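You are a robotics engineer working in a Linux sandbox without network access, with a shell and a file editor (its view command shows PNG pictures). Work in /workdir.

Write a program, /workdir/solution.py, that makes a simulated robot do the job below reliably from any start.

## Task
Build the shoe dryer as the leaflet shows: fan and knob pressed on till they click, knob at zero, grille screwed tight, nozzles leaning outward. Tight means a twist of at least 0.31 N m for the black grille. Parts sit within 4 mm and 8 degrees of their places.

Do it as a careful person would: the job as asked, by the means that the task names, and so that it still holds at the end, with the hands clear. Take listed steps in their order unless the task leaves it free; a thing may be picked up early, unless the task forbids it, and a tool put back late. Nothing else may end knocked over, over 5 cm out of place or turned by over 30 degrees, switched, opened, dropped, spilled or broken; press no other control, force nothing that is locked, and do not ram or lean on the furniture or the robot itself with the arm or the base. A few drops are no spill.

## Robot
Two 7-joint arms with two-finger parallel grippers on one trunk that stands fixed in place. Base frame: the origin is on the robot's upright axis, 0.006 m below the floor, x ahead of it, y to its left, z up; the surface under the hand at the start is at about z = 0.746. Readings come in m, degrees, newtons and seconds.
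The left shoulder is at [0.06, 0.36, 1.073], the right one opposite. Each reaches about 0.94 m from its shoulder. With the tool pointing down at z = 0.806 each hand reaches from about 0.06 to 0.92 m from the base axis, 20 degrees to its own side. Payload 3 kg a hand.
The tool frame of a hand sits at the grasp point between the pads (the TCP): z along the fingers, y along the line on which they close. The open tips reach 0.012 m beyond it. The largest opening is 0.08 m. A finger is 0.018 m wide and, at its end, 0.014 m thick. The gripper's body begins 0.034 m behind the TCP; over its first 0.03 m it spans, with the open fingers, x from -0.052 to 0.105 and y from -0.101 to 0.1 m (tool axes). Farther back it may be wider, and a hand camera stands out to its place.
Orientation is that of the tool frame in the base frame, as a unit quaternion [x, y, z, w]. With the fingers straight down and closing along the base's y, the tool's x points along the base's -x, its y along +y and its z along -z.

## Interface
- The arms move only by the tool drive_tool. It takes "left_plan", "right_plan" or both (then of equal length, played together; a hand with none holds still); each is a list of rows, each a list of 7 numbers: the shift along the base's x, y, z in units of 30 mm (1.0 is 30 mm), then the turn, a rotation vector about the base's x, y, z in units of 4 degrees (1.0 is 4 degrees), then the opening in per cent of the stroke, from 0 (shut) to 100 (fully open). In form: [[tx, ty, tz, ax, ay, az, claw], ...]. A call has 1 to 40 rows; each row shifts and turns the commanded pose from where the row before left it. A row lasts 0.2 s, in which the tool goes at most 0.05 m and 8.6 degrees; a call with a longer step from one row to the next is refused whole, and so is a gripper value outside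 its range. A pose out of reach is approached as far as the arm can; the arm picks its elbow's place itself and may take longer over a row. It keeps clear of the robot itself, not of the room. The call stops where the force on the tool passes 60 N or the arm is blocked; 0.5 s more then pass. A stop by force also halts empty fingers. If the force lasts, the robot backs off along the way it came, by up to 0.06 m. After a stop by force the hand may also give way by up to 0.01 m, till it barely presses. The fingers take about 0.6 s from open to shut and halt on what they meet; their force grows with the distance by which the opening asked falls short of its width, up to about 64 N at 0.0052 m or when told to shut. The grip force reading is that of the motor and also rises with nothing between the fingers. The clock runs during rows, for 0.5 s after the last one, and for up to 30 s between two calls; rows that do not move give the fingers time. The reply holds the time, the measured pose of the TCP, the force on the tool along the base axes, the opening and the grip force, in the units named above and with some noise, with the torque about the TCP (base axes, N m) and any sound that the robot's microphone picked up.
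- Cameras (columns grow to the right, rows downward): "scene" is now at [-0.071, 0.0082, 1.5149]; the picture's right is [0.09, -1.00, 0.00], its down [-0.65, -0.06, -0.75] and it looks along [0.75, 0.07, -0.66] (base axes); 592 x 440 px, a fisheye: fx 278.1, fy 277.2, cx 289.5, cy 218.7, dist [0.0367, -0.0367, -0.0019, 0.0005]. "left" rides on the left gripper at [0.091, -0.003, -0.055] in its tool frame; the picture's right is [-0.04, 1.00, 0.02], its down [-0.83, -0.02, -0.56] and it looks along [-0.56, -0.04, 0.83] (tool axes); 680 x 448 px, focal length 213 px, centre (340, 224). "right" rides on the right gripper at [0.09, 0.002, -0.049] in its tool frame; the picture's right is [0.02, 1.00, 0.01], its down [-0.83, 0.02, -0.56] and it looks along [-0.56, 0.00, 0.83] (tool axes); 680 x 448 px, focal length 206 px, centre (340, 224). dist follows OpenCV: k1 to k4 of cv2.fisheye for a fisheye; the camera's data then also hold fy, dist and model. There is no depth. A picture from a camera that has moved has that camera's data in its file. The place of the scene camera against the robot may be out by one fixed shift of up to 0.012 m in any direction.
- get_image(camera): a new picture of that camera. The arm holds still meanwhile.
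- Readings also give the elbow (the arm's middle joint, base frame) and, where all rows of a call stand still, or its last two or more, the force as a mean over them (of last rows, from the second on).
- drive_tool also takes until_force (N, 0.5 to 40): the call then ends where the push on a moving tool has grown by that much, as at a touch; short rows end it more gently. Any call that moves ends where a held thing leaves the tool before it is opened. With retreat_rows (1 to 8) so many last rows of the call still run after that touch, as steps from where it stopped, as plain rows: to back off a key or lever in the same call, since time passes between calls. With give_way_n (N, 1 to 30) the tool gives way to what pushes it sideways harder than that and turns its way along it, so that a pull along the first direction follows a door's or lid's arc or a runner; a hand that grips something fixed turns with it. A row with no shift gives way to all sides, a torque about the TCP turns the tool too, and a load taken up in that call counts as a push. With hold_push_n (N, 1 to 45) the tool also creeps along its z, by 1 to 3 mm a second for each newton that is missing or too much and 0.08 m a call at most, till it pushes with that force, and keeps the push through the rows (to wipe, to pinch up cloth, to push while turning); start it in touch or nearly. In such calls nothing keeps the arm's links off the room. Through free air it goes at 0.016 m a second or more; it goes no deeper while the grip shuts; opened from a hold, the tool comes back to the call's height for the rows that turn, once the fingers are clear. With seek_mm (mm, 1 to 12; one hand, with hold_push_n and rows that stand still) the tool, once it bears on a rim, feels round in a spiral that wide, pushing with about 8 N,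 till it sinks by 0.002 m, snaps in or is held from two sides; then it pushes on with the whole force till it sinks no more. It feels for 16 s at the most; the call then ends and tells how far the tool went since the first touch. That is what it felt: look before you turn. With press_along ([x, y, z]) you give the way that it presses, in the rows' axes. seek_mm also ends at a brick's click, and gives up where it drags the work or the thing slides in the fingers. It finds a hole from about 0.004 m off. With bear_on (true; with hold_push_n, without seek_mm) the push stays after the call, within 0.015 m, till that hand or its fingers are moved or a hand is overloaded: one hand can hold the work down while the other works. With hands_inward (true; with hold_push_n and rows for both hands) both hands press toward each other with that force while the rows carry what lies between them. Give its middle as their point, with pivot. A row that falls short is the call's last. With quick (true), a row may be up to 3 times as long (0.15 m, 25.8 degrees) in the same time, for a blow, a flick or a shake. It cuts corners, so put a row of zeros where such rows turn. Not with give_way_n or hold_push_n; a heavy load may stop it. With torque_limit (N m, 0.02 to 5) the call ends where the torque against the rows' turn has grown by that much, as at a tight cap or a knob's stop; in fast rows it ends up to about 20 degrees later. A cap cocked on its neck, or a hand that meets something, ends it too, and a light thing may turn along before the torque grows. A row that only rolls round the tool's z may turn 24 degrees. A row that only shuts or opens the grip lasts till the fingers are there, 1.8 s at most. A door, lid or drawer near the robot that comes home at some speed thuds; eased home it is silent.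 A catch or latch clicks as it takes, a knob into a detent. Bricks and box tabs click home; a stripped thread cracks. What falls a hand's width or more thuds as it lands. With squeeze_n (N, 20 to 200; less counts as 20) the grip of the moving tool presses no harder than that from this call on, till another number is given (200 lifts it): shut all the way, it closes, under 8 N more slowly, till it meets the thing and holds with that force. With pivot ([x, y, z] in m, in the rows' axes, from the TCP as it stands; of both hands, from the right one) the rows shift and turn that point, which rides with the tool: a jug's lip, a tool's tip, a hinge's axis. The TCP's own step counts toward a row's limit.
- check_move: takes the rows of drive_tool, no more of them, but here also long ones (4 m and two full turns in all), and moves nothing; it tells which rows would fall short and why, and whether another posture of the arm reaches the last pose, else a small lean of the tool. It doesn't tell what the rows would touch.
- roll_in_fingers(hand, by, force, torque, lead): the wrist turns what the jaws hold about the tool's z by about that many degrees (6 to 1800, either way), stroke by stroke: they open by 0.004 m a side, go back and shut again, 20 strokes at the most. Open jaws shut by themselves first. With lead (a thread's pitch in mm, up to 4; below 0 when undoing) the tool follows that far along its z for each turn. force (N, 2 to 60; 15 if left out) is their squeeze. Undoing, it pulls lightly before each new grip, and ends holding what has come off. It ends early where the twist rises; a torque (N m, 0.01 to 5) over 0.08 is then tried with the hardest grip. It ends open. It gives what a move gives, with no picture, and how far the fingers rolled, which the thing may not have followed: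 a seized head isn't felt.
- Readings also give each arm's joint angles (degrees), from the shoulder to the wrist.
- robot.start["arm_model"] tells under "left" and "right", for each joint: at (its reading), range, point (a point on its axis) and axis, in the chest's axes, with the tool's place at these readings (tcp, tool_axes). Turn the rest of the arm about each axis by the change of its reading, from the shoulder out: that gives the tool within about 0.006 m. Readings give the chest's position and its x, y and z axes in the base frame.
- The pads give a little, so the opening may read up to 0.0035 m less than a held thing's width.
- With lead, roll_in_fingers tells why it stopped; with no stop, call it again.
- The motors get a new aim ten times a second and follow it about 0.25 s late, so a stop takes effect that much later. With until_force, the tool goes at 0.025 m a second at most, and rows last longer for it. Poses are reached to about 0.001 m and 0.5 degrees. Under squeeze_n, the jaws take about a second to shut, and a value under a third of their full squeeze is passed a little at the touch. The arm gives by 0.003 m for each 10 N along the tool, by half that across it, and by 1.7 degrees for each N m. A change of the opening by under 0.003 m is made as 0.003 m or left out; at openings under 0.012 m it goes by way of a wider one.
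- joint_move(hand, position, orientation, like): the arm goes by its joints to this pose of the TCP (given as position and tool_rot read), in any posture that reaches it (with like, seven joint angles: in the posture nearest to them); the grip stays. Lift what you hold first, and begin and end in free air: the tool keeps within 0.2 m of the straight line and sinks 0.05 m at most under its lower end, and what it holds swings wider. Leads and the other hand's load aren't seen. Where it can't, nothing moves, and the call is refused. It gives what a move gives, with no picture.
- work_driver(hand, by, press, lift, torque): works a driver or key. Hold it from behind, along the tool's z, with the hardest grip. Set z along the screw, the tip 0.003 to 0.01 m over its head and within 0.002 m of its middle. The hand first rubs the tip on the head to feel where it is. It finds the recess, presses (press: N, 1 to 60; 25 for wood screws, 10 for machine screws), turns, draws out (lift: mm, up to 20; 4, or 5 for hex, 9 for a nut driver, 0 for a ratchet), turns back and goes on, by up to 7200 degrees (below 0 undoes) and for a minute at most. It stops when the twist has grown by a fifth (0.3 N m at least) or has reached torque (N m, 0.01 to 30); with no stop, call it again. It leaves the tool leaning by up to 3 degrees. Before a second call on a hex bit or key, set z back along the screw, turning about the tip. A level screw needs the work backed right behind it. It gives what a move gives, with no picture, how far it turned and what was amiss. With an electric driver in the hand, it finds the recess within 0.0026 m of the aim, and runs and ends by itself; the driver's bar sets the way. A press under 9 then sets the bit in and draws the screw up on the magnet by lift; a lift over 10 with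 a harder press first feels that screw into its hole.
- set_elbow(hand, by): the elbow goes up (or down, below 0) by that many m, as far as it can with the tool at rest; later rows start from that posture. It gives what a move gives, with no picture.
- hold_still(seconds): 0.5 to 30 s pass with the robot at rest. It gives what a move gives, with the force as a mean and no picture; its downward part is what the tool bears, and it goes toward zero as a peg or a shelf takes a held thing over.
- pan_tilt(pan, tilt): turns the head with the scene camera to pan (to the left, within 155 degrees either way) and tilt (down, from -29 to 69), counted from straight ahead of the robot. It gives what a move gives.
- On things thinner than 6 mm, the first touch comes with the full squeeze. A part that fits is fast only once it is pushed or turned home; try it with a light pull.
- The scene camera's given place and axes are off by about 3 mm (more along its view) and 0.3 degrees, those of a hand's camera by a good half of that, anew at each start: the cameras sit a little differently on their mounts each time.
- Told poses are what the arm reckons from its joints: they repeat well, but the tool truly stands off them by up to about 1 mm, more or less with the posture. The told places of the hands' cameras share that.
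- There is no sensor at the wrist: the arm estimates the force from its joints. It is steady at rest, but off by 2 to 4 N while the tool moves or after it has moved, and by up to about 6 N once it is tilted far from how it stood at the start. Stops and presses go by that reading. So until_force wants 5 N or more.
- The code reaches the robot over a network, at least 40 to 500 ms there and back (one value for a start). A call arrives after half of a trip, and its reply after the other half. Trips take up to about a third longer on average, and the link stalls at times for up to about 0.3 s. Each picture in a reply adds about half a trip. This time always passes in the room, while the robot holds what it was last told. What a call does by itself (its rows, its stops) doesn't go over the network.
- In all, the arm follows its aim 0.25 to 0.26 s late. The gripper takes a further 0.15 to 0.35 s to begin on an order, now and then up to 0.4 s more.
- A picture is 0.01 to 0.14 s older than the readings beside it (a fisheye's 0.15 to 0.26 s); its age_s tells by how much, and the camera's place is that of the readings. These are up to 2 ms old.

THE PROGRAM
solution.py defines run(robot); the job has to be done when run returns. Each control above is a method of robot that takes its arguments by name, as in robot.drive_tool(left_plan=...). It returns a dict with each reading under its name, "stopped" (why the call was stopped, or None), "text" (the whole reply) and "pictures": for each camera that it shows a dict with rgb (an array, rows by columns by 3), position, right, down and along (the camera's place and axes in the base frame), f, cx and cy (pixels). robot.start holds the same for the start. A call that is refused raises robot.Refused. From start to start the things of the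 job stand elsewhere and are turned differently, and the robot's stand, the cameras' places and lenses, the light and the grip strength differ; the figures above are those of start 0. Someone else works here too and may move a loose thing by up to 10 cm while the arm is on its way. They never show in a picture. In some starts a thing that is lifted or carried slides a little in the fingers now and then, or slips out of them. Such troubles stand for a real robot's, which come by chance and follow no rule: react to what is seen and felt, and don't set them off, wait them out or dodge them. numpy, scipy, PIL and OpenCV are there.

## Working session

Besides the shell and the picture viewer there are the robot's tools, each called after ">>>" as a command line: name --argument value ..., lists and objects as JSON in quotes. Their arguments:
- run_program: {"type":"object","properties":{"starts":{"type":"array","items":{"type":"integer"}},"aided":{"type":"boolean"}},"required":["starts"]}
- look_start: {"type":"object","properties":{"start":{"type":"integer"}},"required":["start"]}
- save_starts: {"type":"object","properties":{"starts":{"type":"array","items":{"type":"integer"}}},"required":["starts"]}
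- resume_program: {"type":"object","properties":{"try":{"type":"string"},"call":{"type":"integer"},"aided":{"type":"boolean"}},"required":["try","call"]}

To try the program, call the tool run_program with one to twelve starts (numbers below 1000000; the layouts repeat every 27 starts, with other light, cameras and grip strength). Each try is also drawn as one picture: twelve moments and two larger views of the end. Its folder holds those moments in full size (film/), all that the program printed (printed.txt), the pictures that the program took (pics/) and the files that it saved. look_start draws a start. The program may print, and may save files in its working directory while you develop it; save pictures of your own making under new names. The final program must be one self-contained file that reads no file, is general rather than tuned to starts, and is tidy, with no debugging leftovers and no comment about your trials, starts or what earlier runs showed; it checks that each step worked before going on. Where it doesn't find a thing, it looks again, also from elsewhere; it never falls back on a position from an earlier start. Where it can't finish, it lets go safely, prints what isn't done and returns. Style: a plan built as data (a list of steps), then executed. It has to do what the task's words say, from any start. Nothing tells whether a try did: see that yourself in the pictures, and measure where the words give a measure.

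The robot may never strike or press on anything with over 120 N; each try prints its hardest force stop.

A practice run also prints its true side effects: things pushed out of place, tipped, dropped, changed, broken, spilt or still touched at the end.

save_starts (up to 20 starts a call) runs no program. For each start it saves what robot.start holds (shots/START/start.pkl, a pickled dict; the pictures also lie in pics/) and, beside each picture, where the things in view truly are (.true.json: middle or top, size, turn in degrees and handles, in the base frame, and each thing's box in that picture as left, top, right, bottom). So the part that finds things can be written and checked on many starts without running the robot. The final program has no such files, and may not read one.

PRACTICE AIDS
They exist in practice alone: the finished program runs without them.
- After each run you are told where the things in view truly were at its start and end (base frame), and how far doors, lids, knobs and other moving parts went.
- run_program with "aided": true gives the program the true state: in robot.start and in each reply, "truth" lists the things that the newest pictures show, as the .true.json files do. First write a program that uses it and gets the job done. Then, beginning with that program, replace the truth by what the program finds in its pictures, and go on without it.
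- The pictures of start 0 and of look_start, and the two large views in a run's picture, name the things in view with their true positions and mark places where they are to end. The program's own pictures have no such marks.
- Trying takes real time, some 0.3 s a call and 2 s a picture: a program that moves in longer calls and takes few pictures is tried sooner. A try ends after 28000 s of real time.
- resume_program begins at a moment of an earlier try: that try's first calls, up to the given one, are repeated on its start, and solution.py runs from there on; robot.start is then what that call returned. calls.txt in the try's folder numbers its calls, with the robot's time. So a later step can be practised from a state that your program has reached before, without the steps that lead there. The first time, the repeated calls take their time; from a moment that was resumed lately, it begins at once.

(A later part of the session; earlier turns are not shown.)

```bash
cd /workdir; cat > dev/lib0.py <<'E'
import numpy as np, pickle, cv2
from scipy.spatial.transform import Rotation as Rot
DOWN=Rot.from_quat([0,1,0,0])
def Rz(a): return Rot.from_euler('z',a,degrees=True)
def Ry(a): return Rot.from_euler('y',a,degrees=True)
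def Rx(a): return Rot.from_euler('x',a,degrees=True)
class Bot:
    def __init__(s,robot):
        s.r=robot; s.last=robot.start; s.claw={h:100*min(1,robot.start[h+'_gripper_width']/.08) for h in('left','right')}; s.n=0
        s.truth={}
    def pose(s,h): return np.array(s.last[h+'_position']),Rot.from_quat(s.last[h+'_tool_rot'])
    def rows(s,h,p,R,step=.04,turn=8,claw=None):
        p0,R0=s.pose(h); d=np.array(p)-p0; w=(R*R0.inv()).as_rotvec(degrees=True)
        n=int(max(1,np.ceil(np.linalg.norm(d)/step),np.ceil(np.linalg.norm(w)/turn)))
        if claw is not None: s.claw[h]=claw
        return [[*map(float,d/n/.03),*map(float,w/n/4),float(s.claw[h])]]*n
    def drive(s,h,rows,**k):
        s.last=s.r.drive_tool(**{h+'_plan':rows},**k); return s.last
    def move(s,h,p,R=None,step=.04,turn=8,claw=None,**k):
        if R is None: R=s.pose(h)[1]
        rows=s.rows(h,p,R,step,turn,claw)
        for i in range(0,len(rows),40):
            o=s.drive(h,rows[i:i+40],**k)
            if o['stopped']: print('STOP',o['stopped']); break
        return o
    def shot(s,c,name=None):
        o=s.r.get_image(camera=c); p=o['pictures'][c]
        s.n+=1
        pickle.dump(dict(p,truth=o.get('truth'),state={k:v for k,v in s.last.items() if k not in('pictures','truth','arm_model')}),open(f'{name or s.n}_{c}.pkl','wb'))
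        return p
    def look(s,h,target,R,dist):
        cam=np.array([.09,0,-.052]); al=np.array([-.56,0,.83])
        return s.move(h,np.array(target)-R.apply(cam+al*dist),R)
E
cat > dev/cam.py <<'E'
import numpy as np, cv2, pickle
def ray(p,uv):
    uv=np.atleast_2d(np.array(uv,float))
    x=(uv[:,0]-p['cx'])/p['f']; y=(uv[:,1]-p['cy'])/p.get('fy',p['f'])
    if p.get('model')=='fisheye':
        r=np.hypot(x,y)+1e-12; th=r.copy(); k=p['dist']
        for _ in range(10): th=r/(1+k[0]*th**2+k[1]*th**4+k[2]*th**6+k[3]*th**8)
        d=np.stack([x/r*np.sin(th),y/r*np.sin(th),np.cos(th)],1)
    else: d=np.stack([x,y,np.ones_like(x)],1)
    d=d@np.array([p['right'],p['down'],p['along']])
    return d/np.linalg.norm(d,axis=1,keepdims=True)
def tri(obs):
    A=np.zeros((3,3));b=np.zeros(3)
    for p,uv in obs:
        d=ray(p,uv)[0]; M=np.eye(3)-np.outer(d,d); A+=M; b+=M@p['position']
    return np.linalg.solve(A,b)
def proj(p,X):
    X=np.asarray(X,float)
    c=(X-p['position'])@np.array([p['right'],p['down'],p['along']]).T
    if p.get('model')=='fisheye':
        r=np.hypot(c[...,0],c[...,1])+1e-12; th=np.arctan2(r,c[...,2]);k=p['dist']
        s=th*(1+k[0]*th**2+k[1]*th**4+k[2]*th**6+k[3]*th**8)/r
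    else: s=1/np.maximum(c[...,2],1e-4)
    return np.stack([p['cx']+p['f']*c[...,0]*s,p['cy']+p.get('fy',p['f'])*c[...,1]*s],-1)
def onz(p,uv,z):
    d=ray(p,uv); return p['position']+d*((z-p['position'][2])/d[:,2:])
E
python3 - <<'E'
import sys; sys.path.insert(0,'dev')
from cam import *
from PIL import Image
W=Image.new('RGB',(1360*1,896*2))
for i,c in enumerate(['left','right']):
    W.paste(Image.open(f'shots/0/pics/000_{c}.png').resize((1360,896),Image.LANCZOS),(0,896*i))
W.save('view/a.png')
P=pickle.load(open('shots/0/start.pkl','rb'))['pictures']
print(onz(P['left'],[(272,294),(425,300)],.746),onz(P['right'],[(418,283)],.746))
E
```

```text
[[0.87686605 0.01731661 0.746     ]
 [0.90776448 0.41187487 0.746     ]] [[0.87659817 0.02395473 0.746     ]]
```

View /workdir/view/a.png

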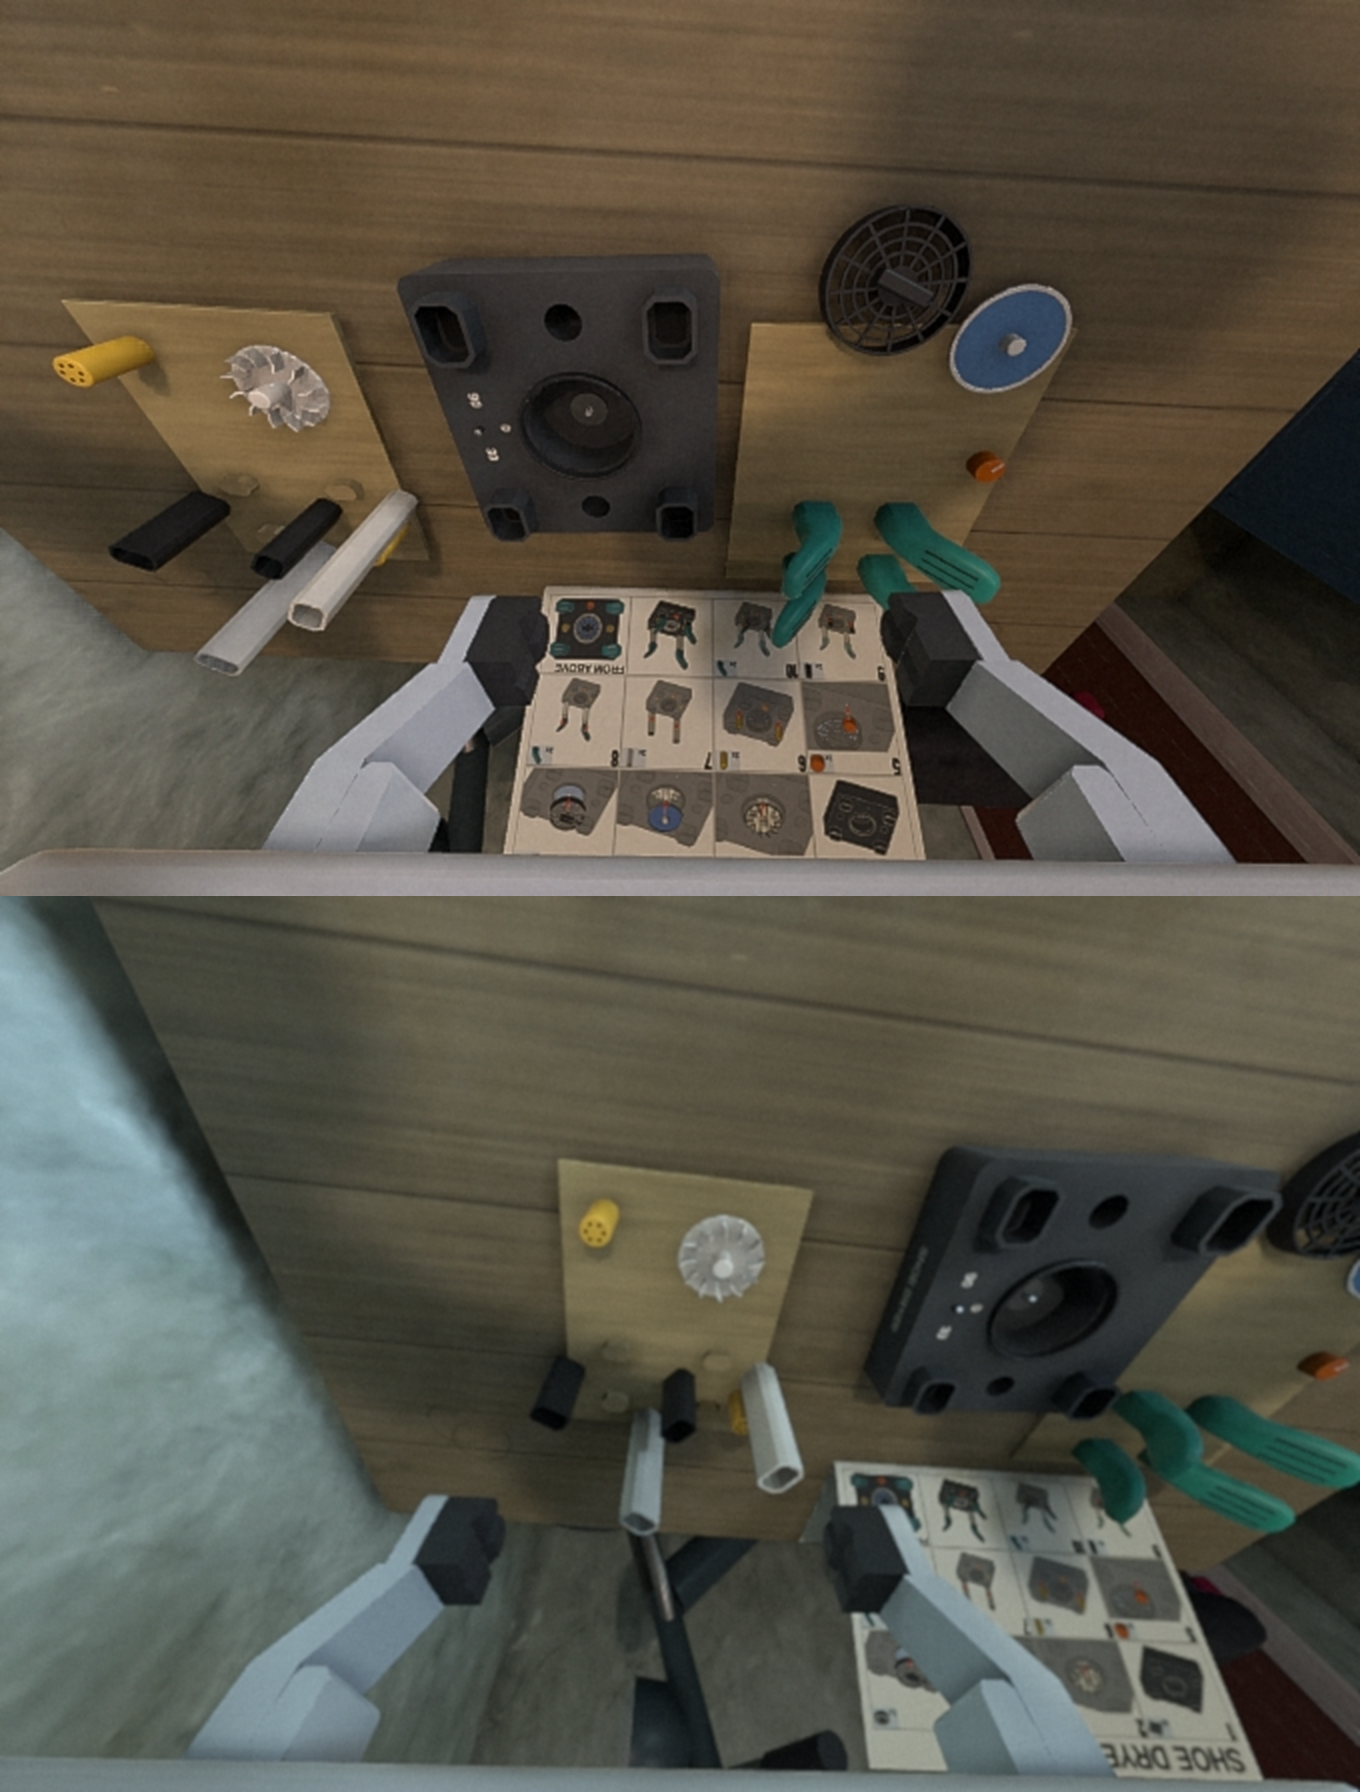

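```bash
cd /workdir; python3 - <<'E'
import sys; sys.path.insert(0,'dev')
from cam import *
P=pickle.load(open('shots/0/start.pkl','rb'))['pictures']
print(tri([(P['right'],(434,436)),(P['scene'],(311,136.5))]))
E
cat dev/lib0.py - > solution.py <<'E'
def run(robot):
    b=Bot(robot)
    b.move('right',[.45,-.4,1.1],DOWN)
    h='left'
    bl=np.array([.908,.412,.746]); br=np.array([.877,.02,.746]); 
    up=np.array([.19,-.015,.245])
    b.move(h,[.6,.22,1.08],DOWN)
    R=Ry(-15)*DOWN
    for j,v in enumerate([.75,.46,.2]):
        for i in ([0,1,2,3] if j%2==0 else [3,2,1,0]):
            t=bl+(br-bl)*(i+.5)/4+up*v
            R=Ry(-25 if j<2 else -10)*DOWN
            o=b.look(h,t,R,.17 if j<2 else .21)
            b.shot(h,f'leaf{j}{i}')
    print(o['text'])
    b.move(h,[.6,.22,1.08],DOWN)
    R=Ry(30)*DOWN
    for n,t,d in [('base',[.605,.126,.82],.22),('dial',[.605,.05,.82],.16),('well',[.605,.126,.82],.15),('grille',[.513,.366,.78],.15),('filter',[.564,.471,.77],.15),('knob',[.685,.492,.77],.2),('noz',[.75,.38,.85],.15)]:
        b.look(h,t,R,d+.03)
        b.look(h,t,R,d); b.shot(h,n+'top')
        b.look(h,t,DOWN,d); b.shot(h,n+'obl')
        b.look(h,t,R,d+.03)
    b.move(h,[.5,.4,1.1],DOWN)
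    h='right'
    for n,t,d in [('fan',[.585,-.151,.78],.15),('cart',[.546,-.256,.8],.15),('duct',[.724,-.15,.89],.15)]:
        b.look(h,t,R,d+.06)
        b.look(h,t,R,d); b.shot(h,n+'top')
        b.look(h,t,DOWN,d); b.shot(h,n+'obl')
        b.look(h,t,R,d+.06)
    b.move(h,[.45,-.4,1.1],DOWN)
    b.shot('scene','all')
E
```

```text
[1.05479312 0.0165647  1.00937589]
```

```bash
cd /workdir; sed -i "s/('fan',\[.585,-.151,.78\],.15)/('fan',[.55,-.151,.78],.17)/" solution.py
```

```text
(no output)
```

>>> run_program --starts '[0]' --aided true

```text
start 0: the program ran to its end; ended at 112 s after 90 calls; force stops 0; side effects: none; picture: runs/004_start0/film.png
truly, at the start (base frame, m): shoe dryer base middle [0.605, 0.126, 0.786], turned -1.0 degrees; short black duct middle [0.718, -0.31, 0.793], turned -126.0 degrees; teal nozzle middle [0.831, 0.438, 0.804], turned 87.0 degrees; short black duct middle [0.732, -0.187, 0.793], turned -42.0 degrees; teal nozzle middle [0.753, 0.442, 0.804], turned 87.0 degrees; long white duct middle [0.794, -0.222, 0.822], turned -140.0 degrees; teal nozzle middle [0.825, 0.323, 0.804], turned -93.0 degrees; long white duct middle [0.724, -0.1, 0.822], turned 145.0 degrees; teal nozzle middle [0.748, 0.327, 0.804], turned -93.0 degrees; yellow charcoal cartridge middle [0.754, -0.117, 0.778], turned -77.0 degrees; yellow charcoal cartridge middle [0.546, -0.256, 0.778], turned -95.0 degrees; blue filter middle [0.564, 0.471, 0.761], turned 45.0 degrees; white fan wheel middle [0.585, -0.151, 0.767], turned -95.0 degrees; black grille middle [0.513, 0.366, 0.767], turned 63.0 degrees; orange timer knob middle [0.685, 0.492, 0.762], turned 46.0 degrees; duct board middle [0.659, -0.197, 0.755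], turned -95.0 degrees
truly, at the end (base frame, m): shoe dryer base middle [0.549, 0.141, 0.786], turned -4.0 degrees; short black duct middle [0.718, -0.31, 0.793], turned -126.0 degrees; teal nozzle middle [0.831, 0.438, 0.804], turned 87.0 degrees; short black duct middle [0.732, -0.187, 0.793], turned -42.0 degrees; teal nozzle middle [0.753, 0.442, 0.804], turned 87.0 degrees; long white duct middle [0.794, -0.222, 0.822], turned -140.0 degrees; teal nozzle middle [0.825, 0.323, 0.804], turned -93.0 degrees; long white duct middle [0.724, -0.1, 0.822], turned 145.0 degrees; teal nozzle middle [0.748, 0.327, 0.804], turned -93.0 degrees; yellow charcoal cartridge middle [0.754, -0.117, 0.778], turned -77.0 degrees; yellow charcoal cartridge middle [0.546, -0.256, 0.778], turned -95.0 degrees; blue filter middle [0.564, 0.471, 0.761], turned 45.0 degrees; white fan wheel middle [0.585, -0.151, 0.767], turned -95.0 degrees; black grille middle [0.513, 0.366, 0.767], turned 63.0 degrees; orange timer knob middle [0.685, 0.492, 0.762], turned 46.0 degrees; nozzle board middle [0.704, 0.386, 0.755], turned -93.0 degrees
time_s: 27.2
left_position: [0.8756, 0.1548, 0.9108]
left_tool_rot: [0.0, 0.996, 0.001, 0.089]
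left_contact_force: [1.2, 1.1, 0.4]
left_torque: [-0.26, 0.05, -0.03]
left_gripper_width: 0.0799
left_gripper_force: 0.0
left_joint angles: [15.1, 73.9, -1.6, 25.5, -1.2, 70.7, 15.1]
left_elbow: [0.376, 0.2769, 1.0809]
left hand out of reach, approached as far as the arm can: row 1 (row 1: the arm is stretched; short by 0.022 m and 0.0 degrees)
right_position: [0.4497, -0.4003, 1.0999]
right_tool_rot: [0.0, 1.0, 0.0, 0.0]
right_contact_force: [-0.7, -0.5, -1.3]
right_torque: [0.05, -0.28, 0.08]
right_gripper_width: 0.0799
right_gripper_force: 0.0
right_joint angles: [3.8, -29.2, -8.6, 143.1, -4.6, 65.9, -1.9]
right_elbow: [-0.022, -0.378, 1.389]
left joints allow a turn about the tool's z of: [230.0, -100.0]
chest position: [0.0001, -0.0002, 1.0731]
chest axes: [[1.0, 0.0, 0.0], [0.0, 1.0, 0.0002], [0.0, -0.0002, 1.0]]
head pan, tilt: [5.0, 41.0]
```

```bash
cd /workdir; ls runs/004_start0 | tr '\n' ' '; cat > dev/sheet.py <<'E'
import sys,pickle,numpy as np,cv2
def sheet(ims,cols,out,labels=None):
    h=max(i.shape[0] for i in ims); w=max(i.shape[1] for i in ims)
    rows=(len(ims)+cols-1)//cols
    W=np.zeros((rows*h,cols*w,3),np.uint8)
    for k,m in enumerate(ims):
        if m.ndim==2: m=np.dstack([m]*3)
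        y,x=k//cols*h,k%cols*w
        W[y:y+m.shape[0],x:x+m.shape[1]]=m
        if labels: cv2.putText(W,str(labels[k]),(x+3,y+14),0,.5,(255,255,0),1)
    cv2.imwrite('/workdir/view/'+out+'.png',W[...,::-1])
def up(m,s): return cv2.resize(m,None,fx=s,fy=s,interpolation=cv2.INTER_CUBIC)
def gam(m,g=.6): return (255*(m/255.)**g).astype(np.uint8)
def L(f): return pickle.load(open(f,'rb'))
E
python3 - <<'E'
import sys; sys.path.insert(0,'dev')
from sheet import *
ims=[L(f'runs/004_start0/leaf{j}{i}_left.pkl')['rgb'][::-1,::-1] for j in range(3) for i in range(4)]
sheet([up(m[140:320,250:430],2.6) for m in ims],4,'a')
E
```

```text
all_scene.pkl baseobl_left.pkl basetop_left.pkl calls.txt cartobl_right.pkl carttop_right.pkl dialobl_left.pkl dialtop_left.pkl ductobl_right.pkl ducttop_right.pkl fanobl_right.pkl fantop_right.pkl film film.png filterobl_left.pkl filtertop_left.pkl grilleobl_left.pkl grilletop_left.pkl knobobl_left.pkl knobtop_left.pkl leaf00_left.pkl leaf01_left.pkl leaf02_left.pkl leaf03_left.pkl leaf10_left.pkl leaf11_left.pkl leaf12_left.pkl leaf13_left.pkl leaf20_left.pkl leaf21_left.pkl leaf22_left.pkl leaf23_left.pkl nozobl_left.pkl noztop_left.pkl pics printed.txt solution.py wellobl_left.pkl welltop_left.pkl 
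```

View /workdir/view/a.png

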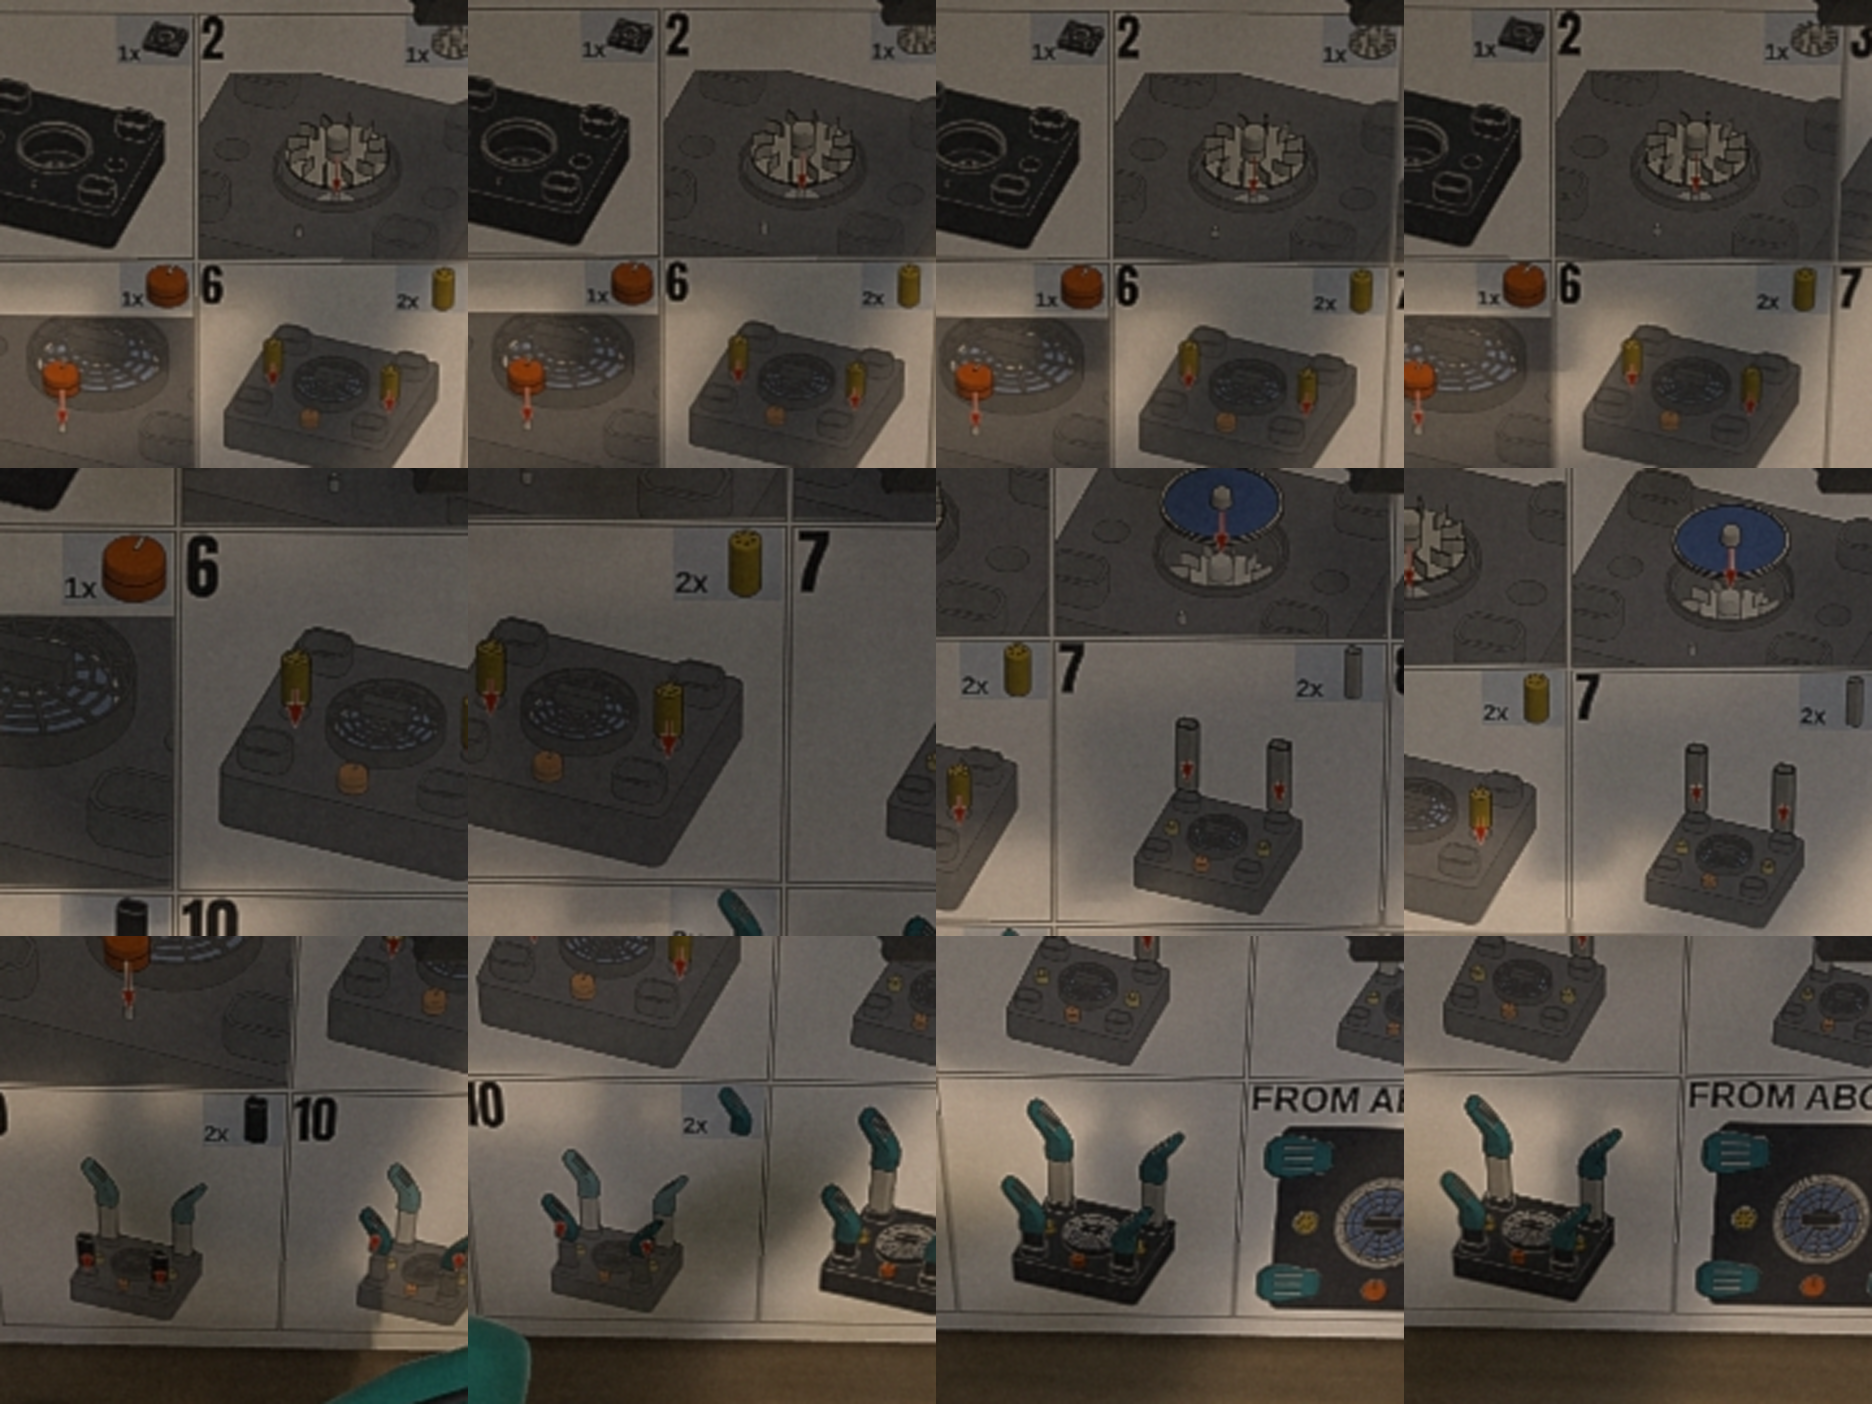

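```bash
cd /workdir; python3 - <<'E'
import sys; sys.path.insert(0,'dev')
from sheet import *
R='runs/004_start0/'
ims=[gam(L(R+f'leaf{n}_left.pkl')['rgb'][::-1,::-1]) for n in ['13','23']]
sheet([up(ims[0][60:400,250:530],3),up(ims[1][100:340,250:500],4)],2,'a')
N=['basetop_left','baseobl_left','dialtop_left','dialobl_left','welltop_left','wellobl_left']
sheet([gam(L(R+n+'.pkl')['rgb']) for n in N],2,'b',N)
N=['grilletop_left','grilleobl_left','filtertop_left','filterobl_left','knobtop_left','knobobl_left','noztop_left','nozobl_left','fantop_right','fanobl_right','ducttop_right','ductobl_right']
sheet([up(gam(L(R+n+'.pkl')['rgb'])[114:334,220:460],2) for n in N],4,'c',N)
E
```

```text
(no output)
```

View /workdir/view/a.png

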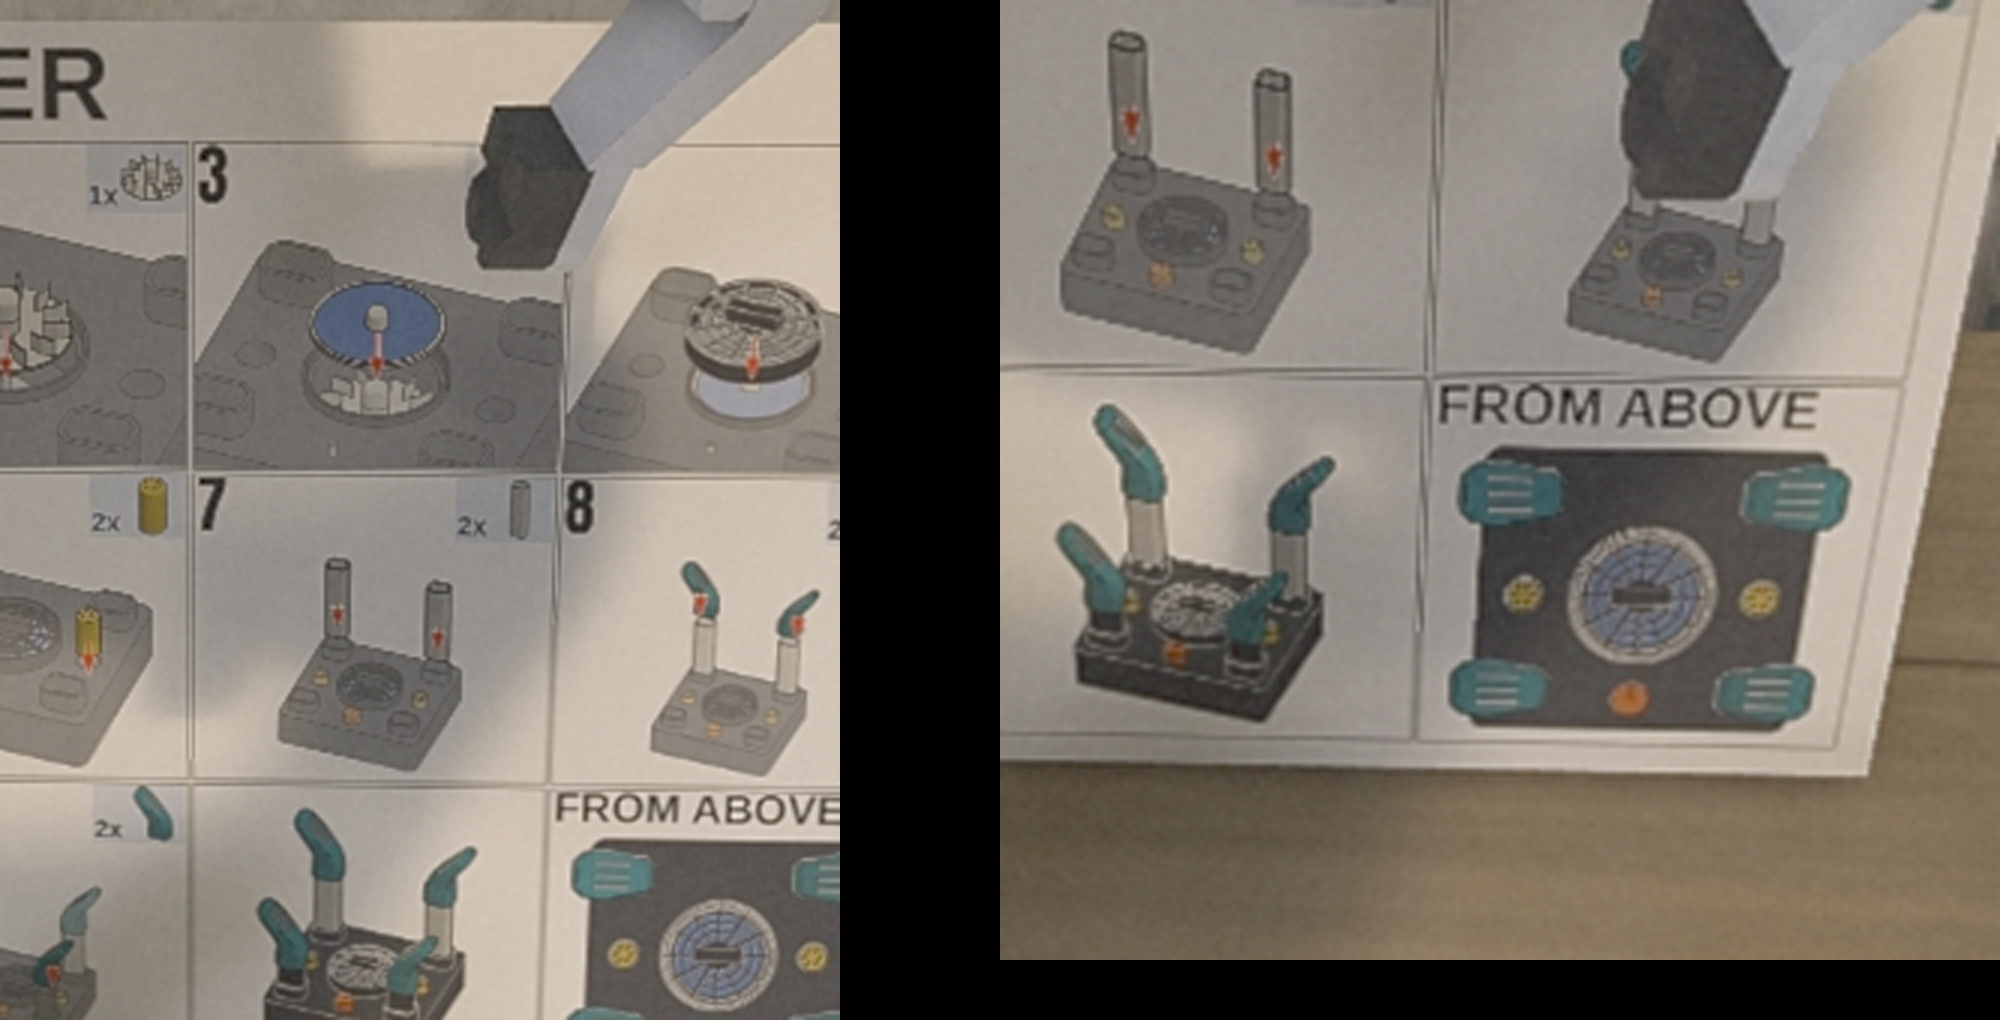

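View /workdir/view/b.png

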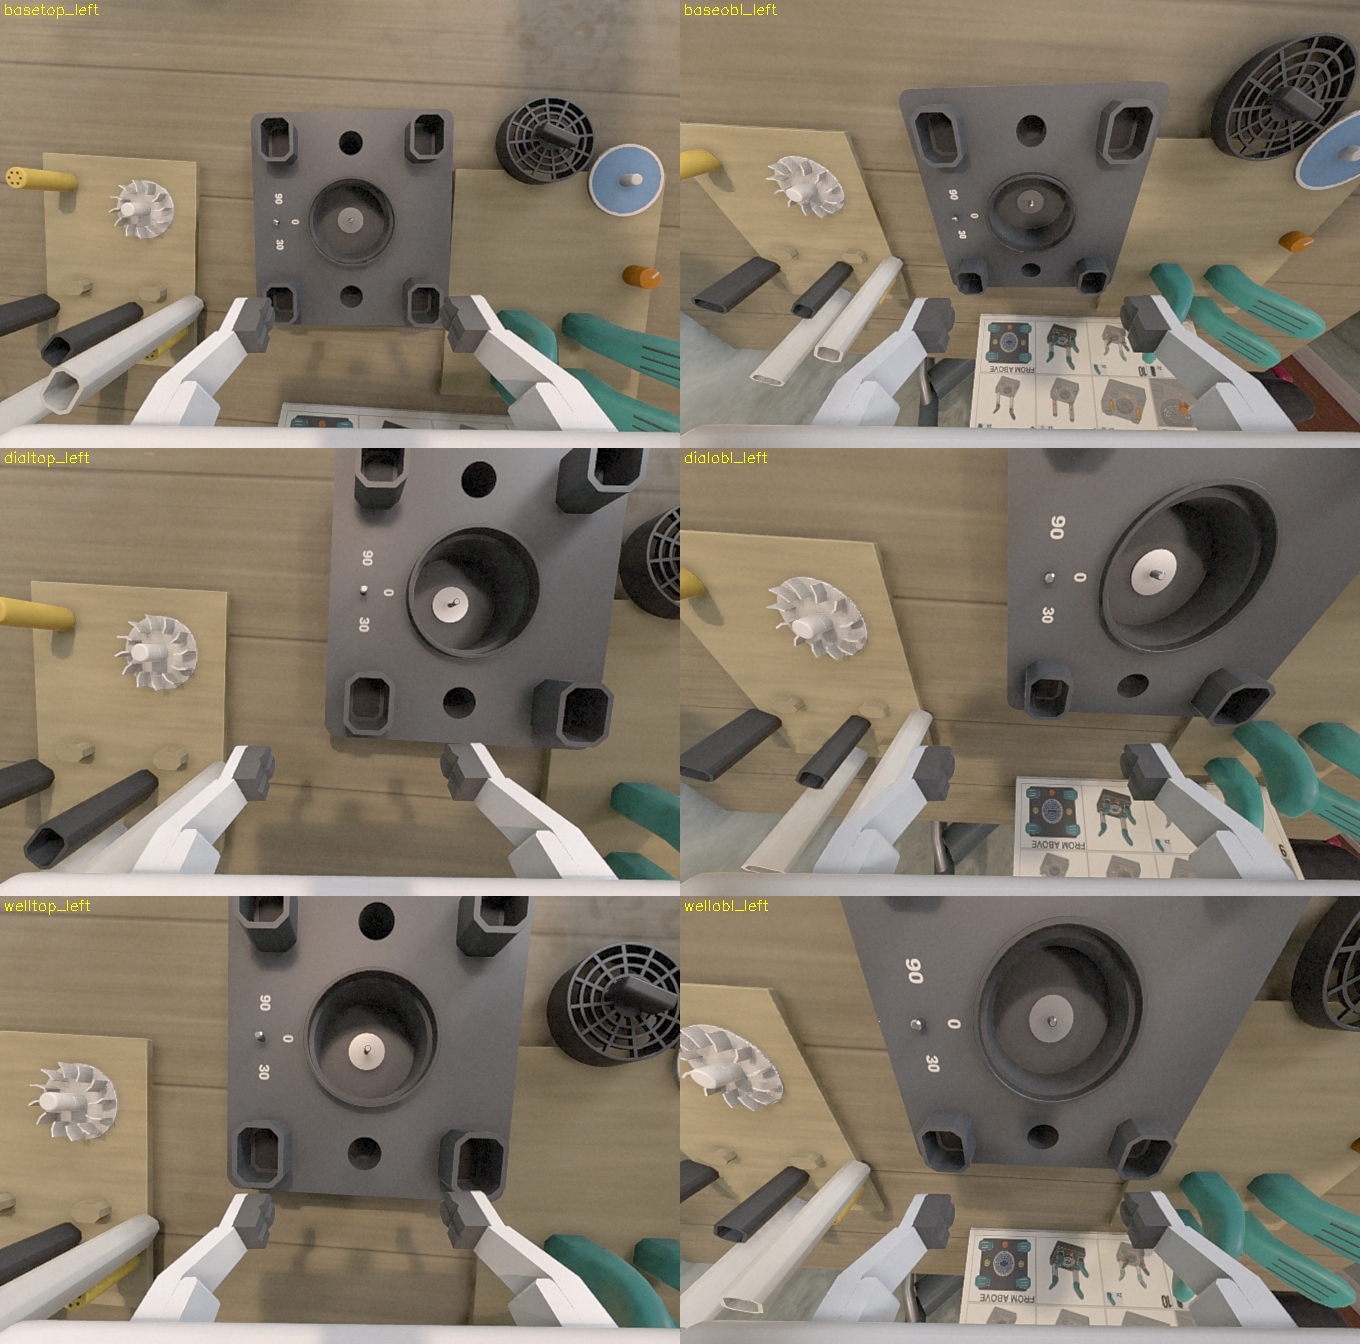

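View /workdir/view/c.png

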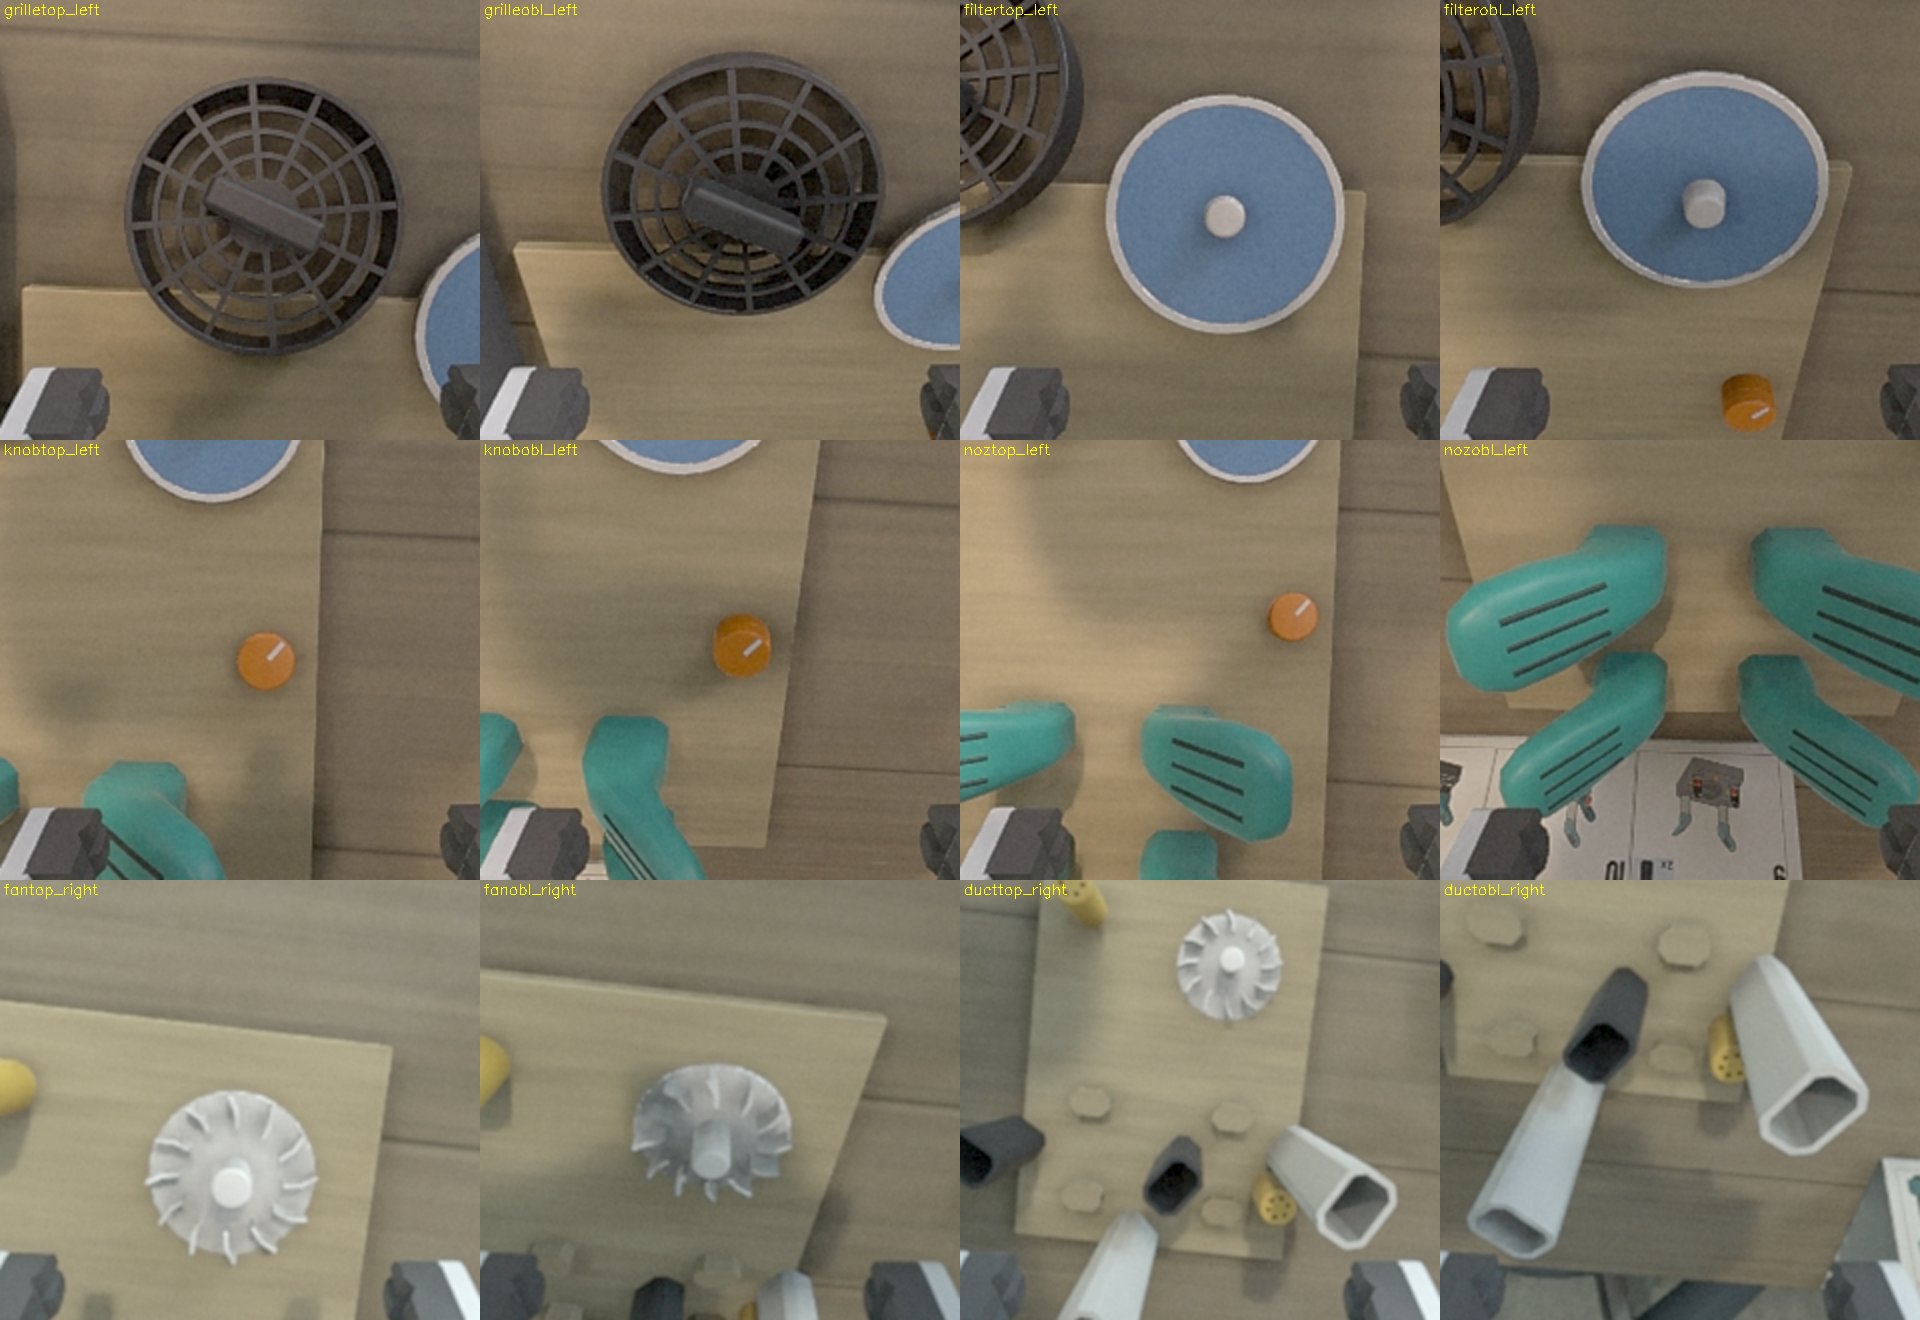

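```bash
cd /workdir; cat dev/lib0.py - > solution.py <<'E'
import time
def run(robot):
    b=Bot(robot)
    import os; print(os.cpu_count(), os.getcwd())
    t0=time.time(); A=np.random.rand(1000,1000); (A@A).sum(); print('mm',time.time()-t0)
    def grip(h,c,**k):
        b.claw[h]=c; o=b.drive(h,[[0,0,0,0,0,0,c]]*3,**k); print('grip',h,o[h+'_gripper_width'],o[h+'_gripper_force']); return o
    def find(h,name,near):
        T=robot.get_image(camera=h)['truth']
        T=T['things'] if isinstance(T,dict) else T
        return min([t for t in T if t['name']==name],key=lambda t:np.linalg.norm(np.array(t['centre'][:2])-near))
    P=np.array([.5,0,1.05])
    def show(h,name,near,depth,yawf,off=0,op=60,tag=''):
        o='right' if h=='left' else 'left'; sg=1 if h=='left' else -1
        b.move(h,[*near,1.0],DOWN,claw=op)
        for z in(.06,.03):
            t=find(h,name,near); yaw=yawf(t['yaw']); R=Rz(yaw)*DOWN
            p=np.array([*t['centre'][:2],t['centre'][2]+t['size'][2]/2-depth])+Rz(t['yaw']).apply([off,0,0])
            b.move(h,p+[0,0,z+depth],R)
        b.move(h,p,R,step=.01,until_force=10)
        b.shot(h,tag+'_pre')
        grip(h,0,squeeze_n=40)
        b.shot(h,tag+'_closed')
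        b.move(h,[*p[:2],1.05],R); b.move(h,P,DOWN)
        b.shot(h,tag+'_held')
        c=P+[0,0,depth-t['size'][2]/2]
        Ro=Rx(sg*56)*Rz(sg*90)*DOWN
        r=b.look(o,c,Ro,.23); print(r[o+'_position'],r[o+'_joint angles'])
        for a in ([0,45,90,-45,-90] if tag=='noz' else [90*sg]):
            b.move(h,P,Rz(a)*DOWN); b.shot(o,tag+f'_side{a}')
        Rt=Rx(-sg*60)*Rz(-sg*90)*DOWN
        b.move(h,P,Rz(0)*DOWN)
        b.move(h,c+[0,sg*(t['size'][2]-depth-.06),(t['size'][2]-depth)*.5],Rt); b.shot(o,tag+'_under')
        b.move(h,P,DOWN)
        b.move(h,[*p[:2],1.05],R); b.move(h,p+[0,0,.02],R); b.move(h,p,R,step=.005,until_force=8)
        grip(h,op); b.move(h,[*p[:2],1.0],R)
    w=lambda y:(y+90)%180-90
    b.move('right',[.5,-.3,1.1],DOWN)
    show('left','teal nozzle',[.748,.327],.024,w,.014,90,'noz')
    show('left','orange timer knob',[.685,.492],.004,lambda y:0,0,60,'knob')
    show('left','blue filter',[.564,.471],-.001,lambda y:0,0,50,'filter')
    show('left','black grille',[.513,.366],.002,w,0,50,'grille')
    b.move('left',[.5,.35,1.1],DOWN); b.move('right',[.5,-.2,1.1],DOWN)
    show('right','white fan wheel',[.585,-.151],.002,lambda y:0,0,35,'fan')
    show('right','yellow charcoal cartridge',[.546,-.256],.005,lambda y:0,0,60,'cart')
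    show('right','long white duct',[.724,-.1],.015,w,0,70,'long')
E
sed -i "s/    show('left','orange timer knob',\[.685,.492\],.004,lambda y:0/    #show('left','orange timer knob',[.685,.492],.004,lambda y:0/" solution.py
```

```text
(no output)
```

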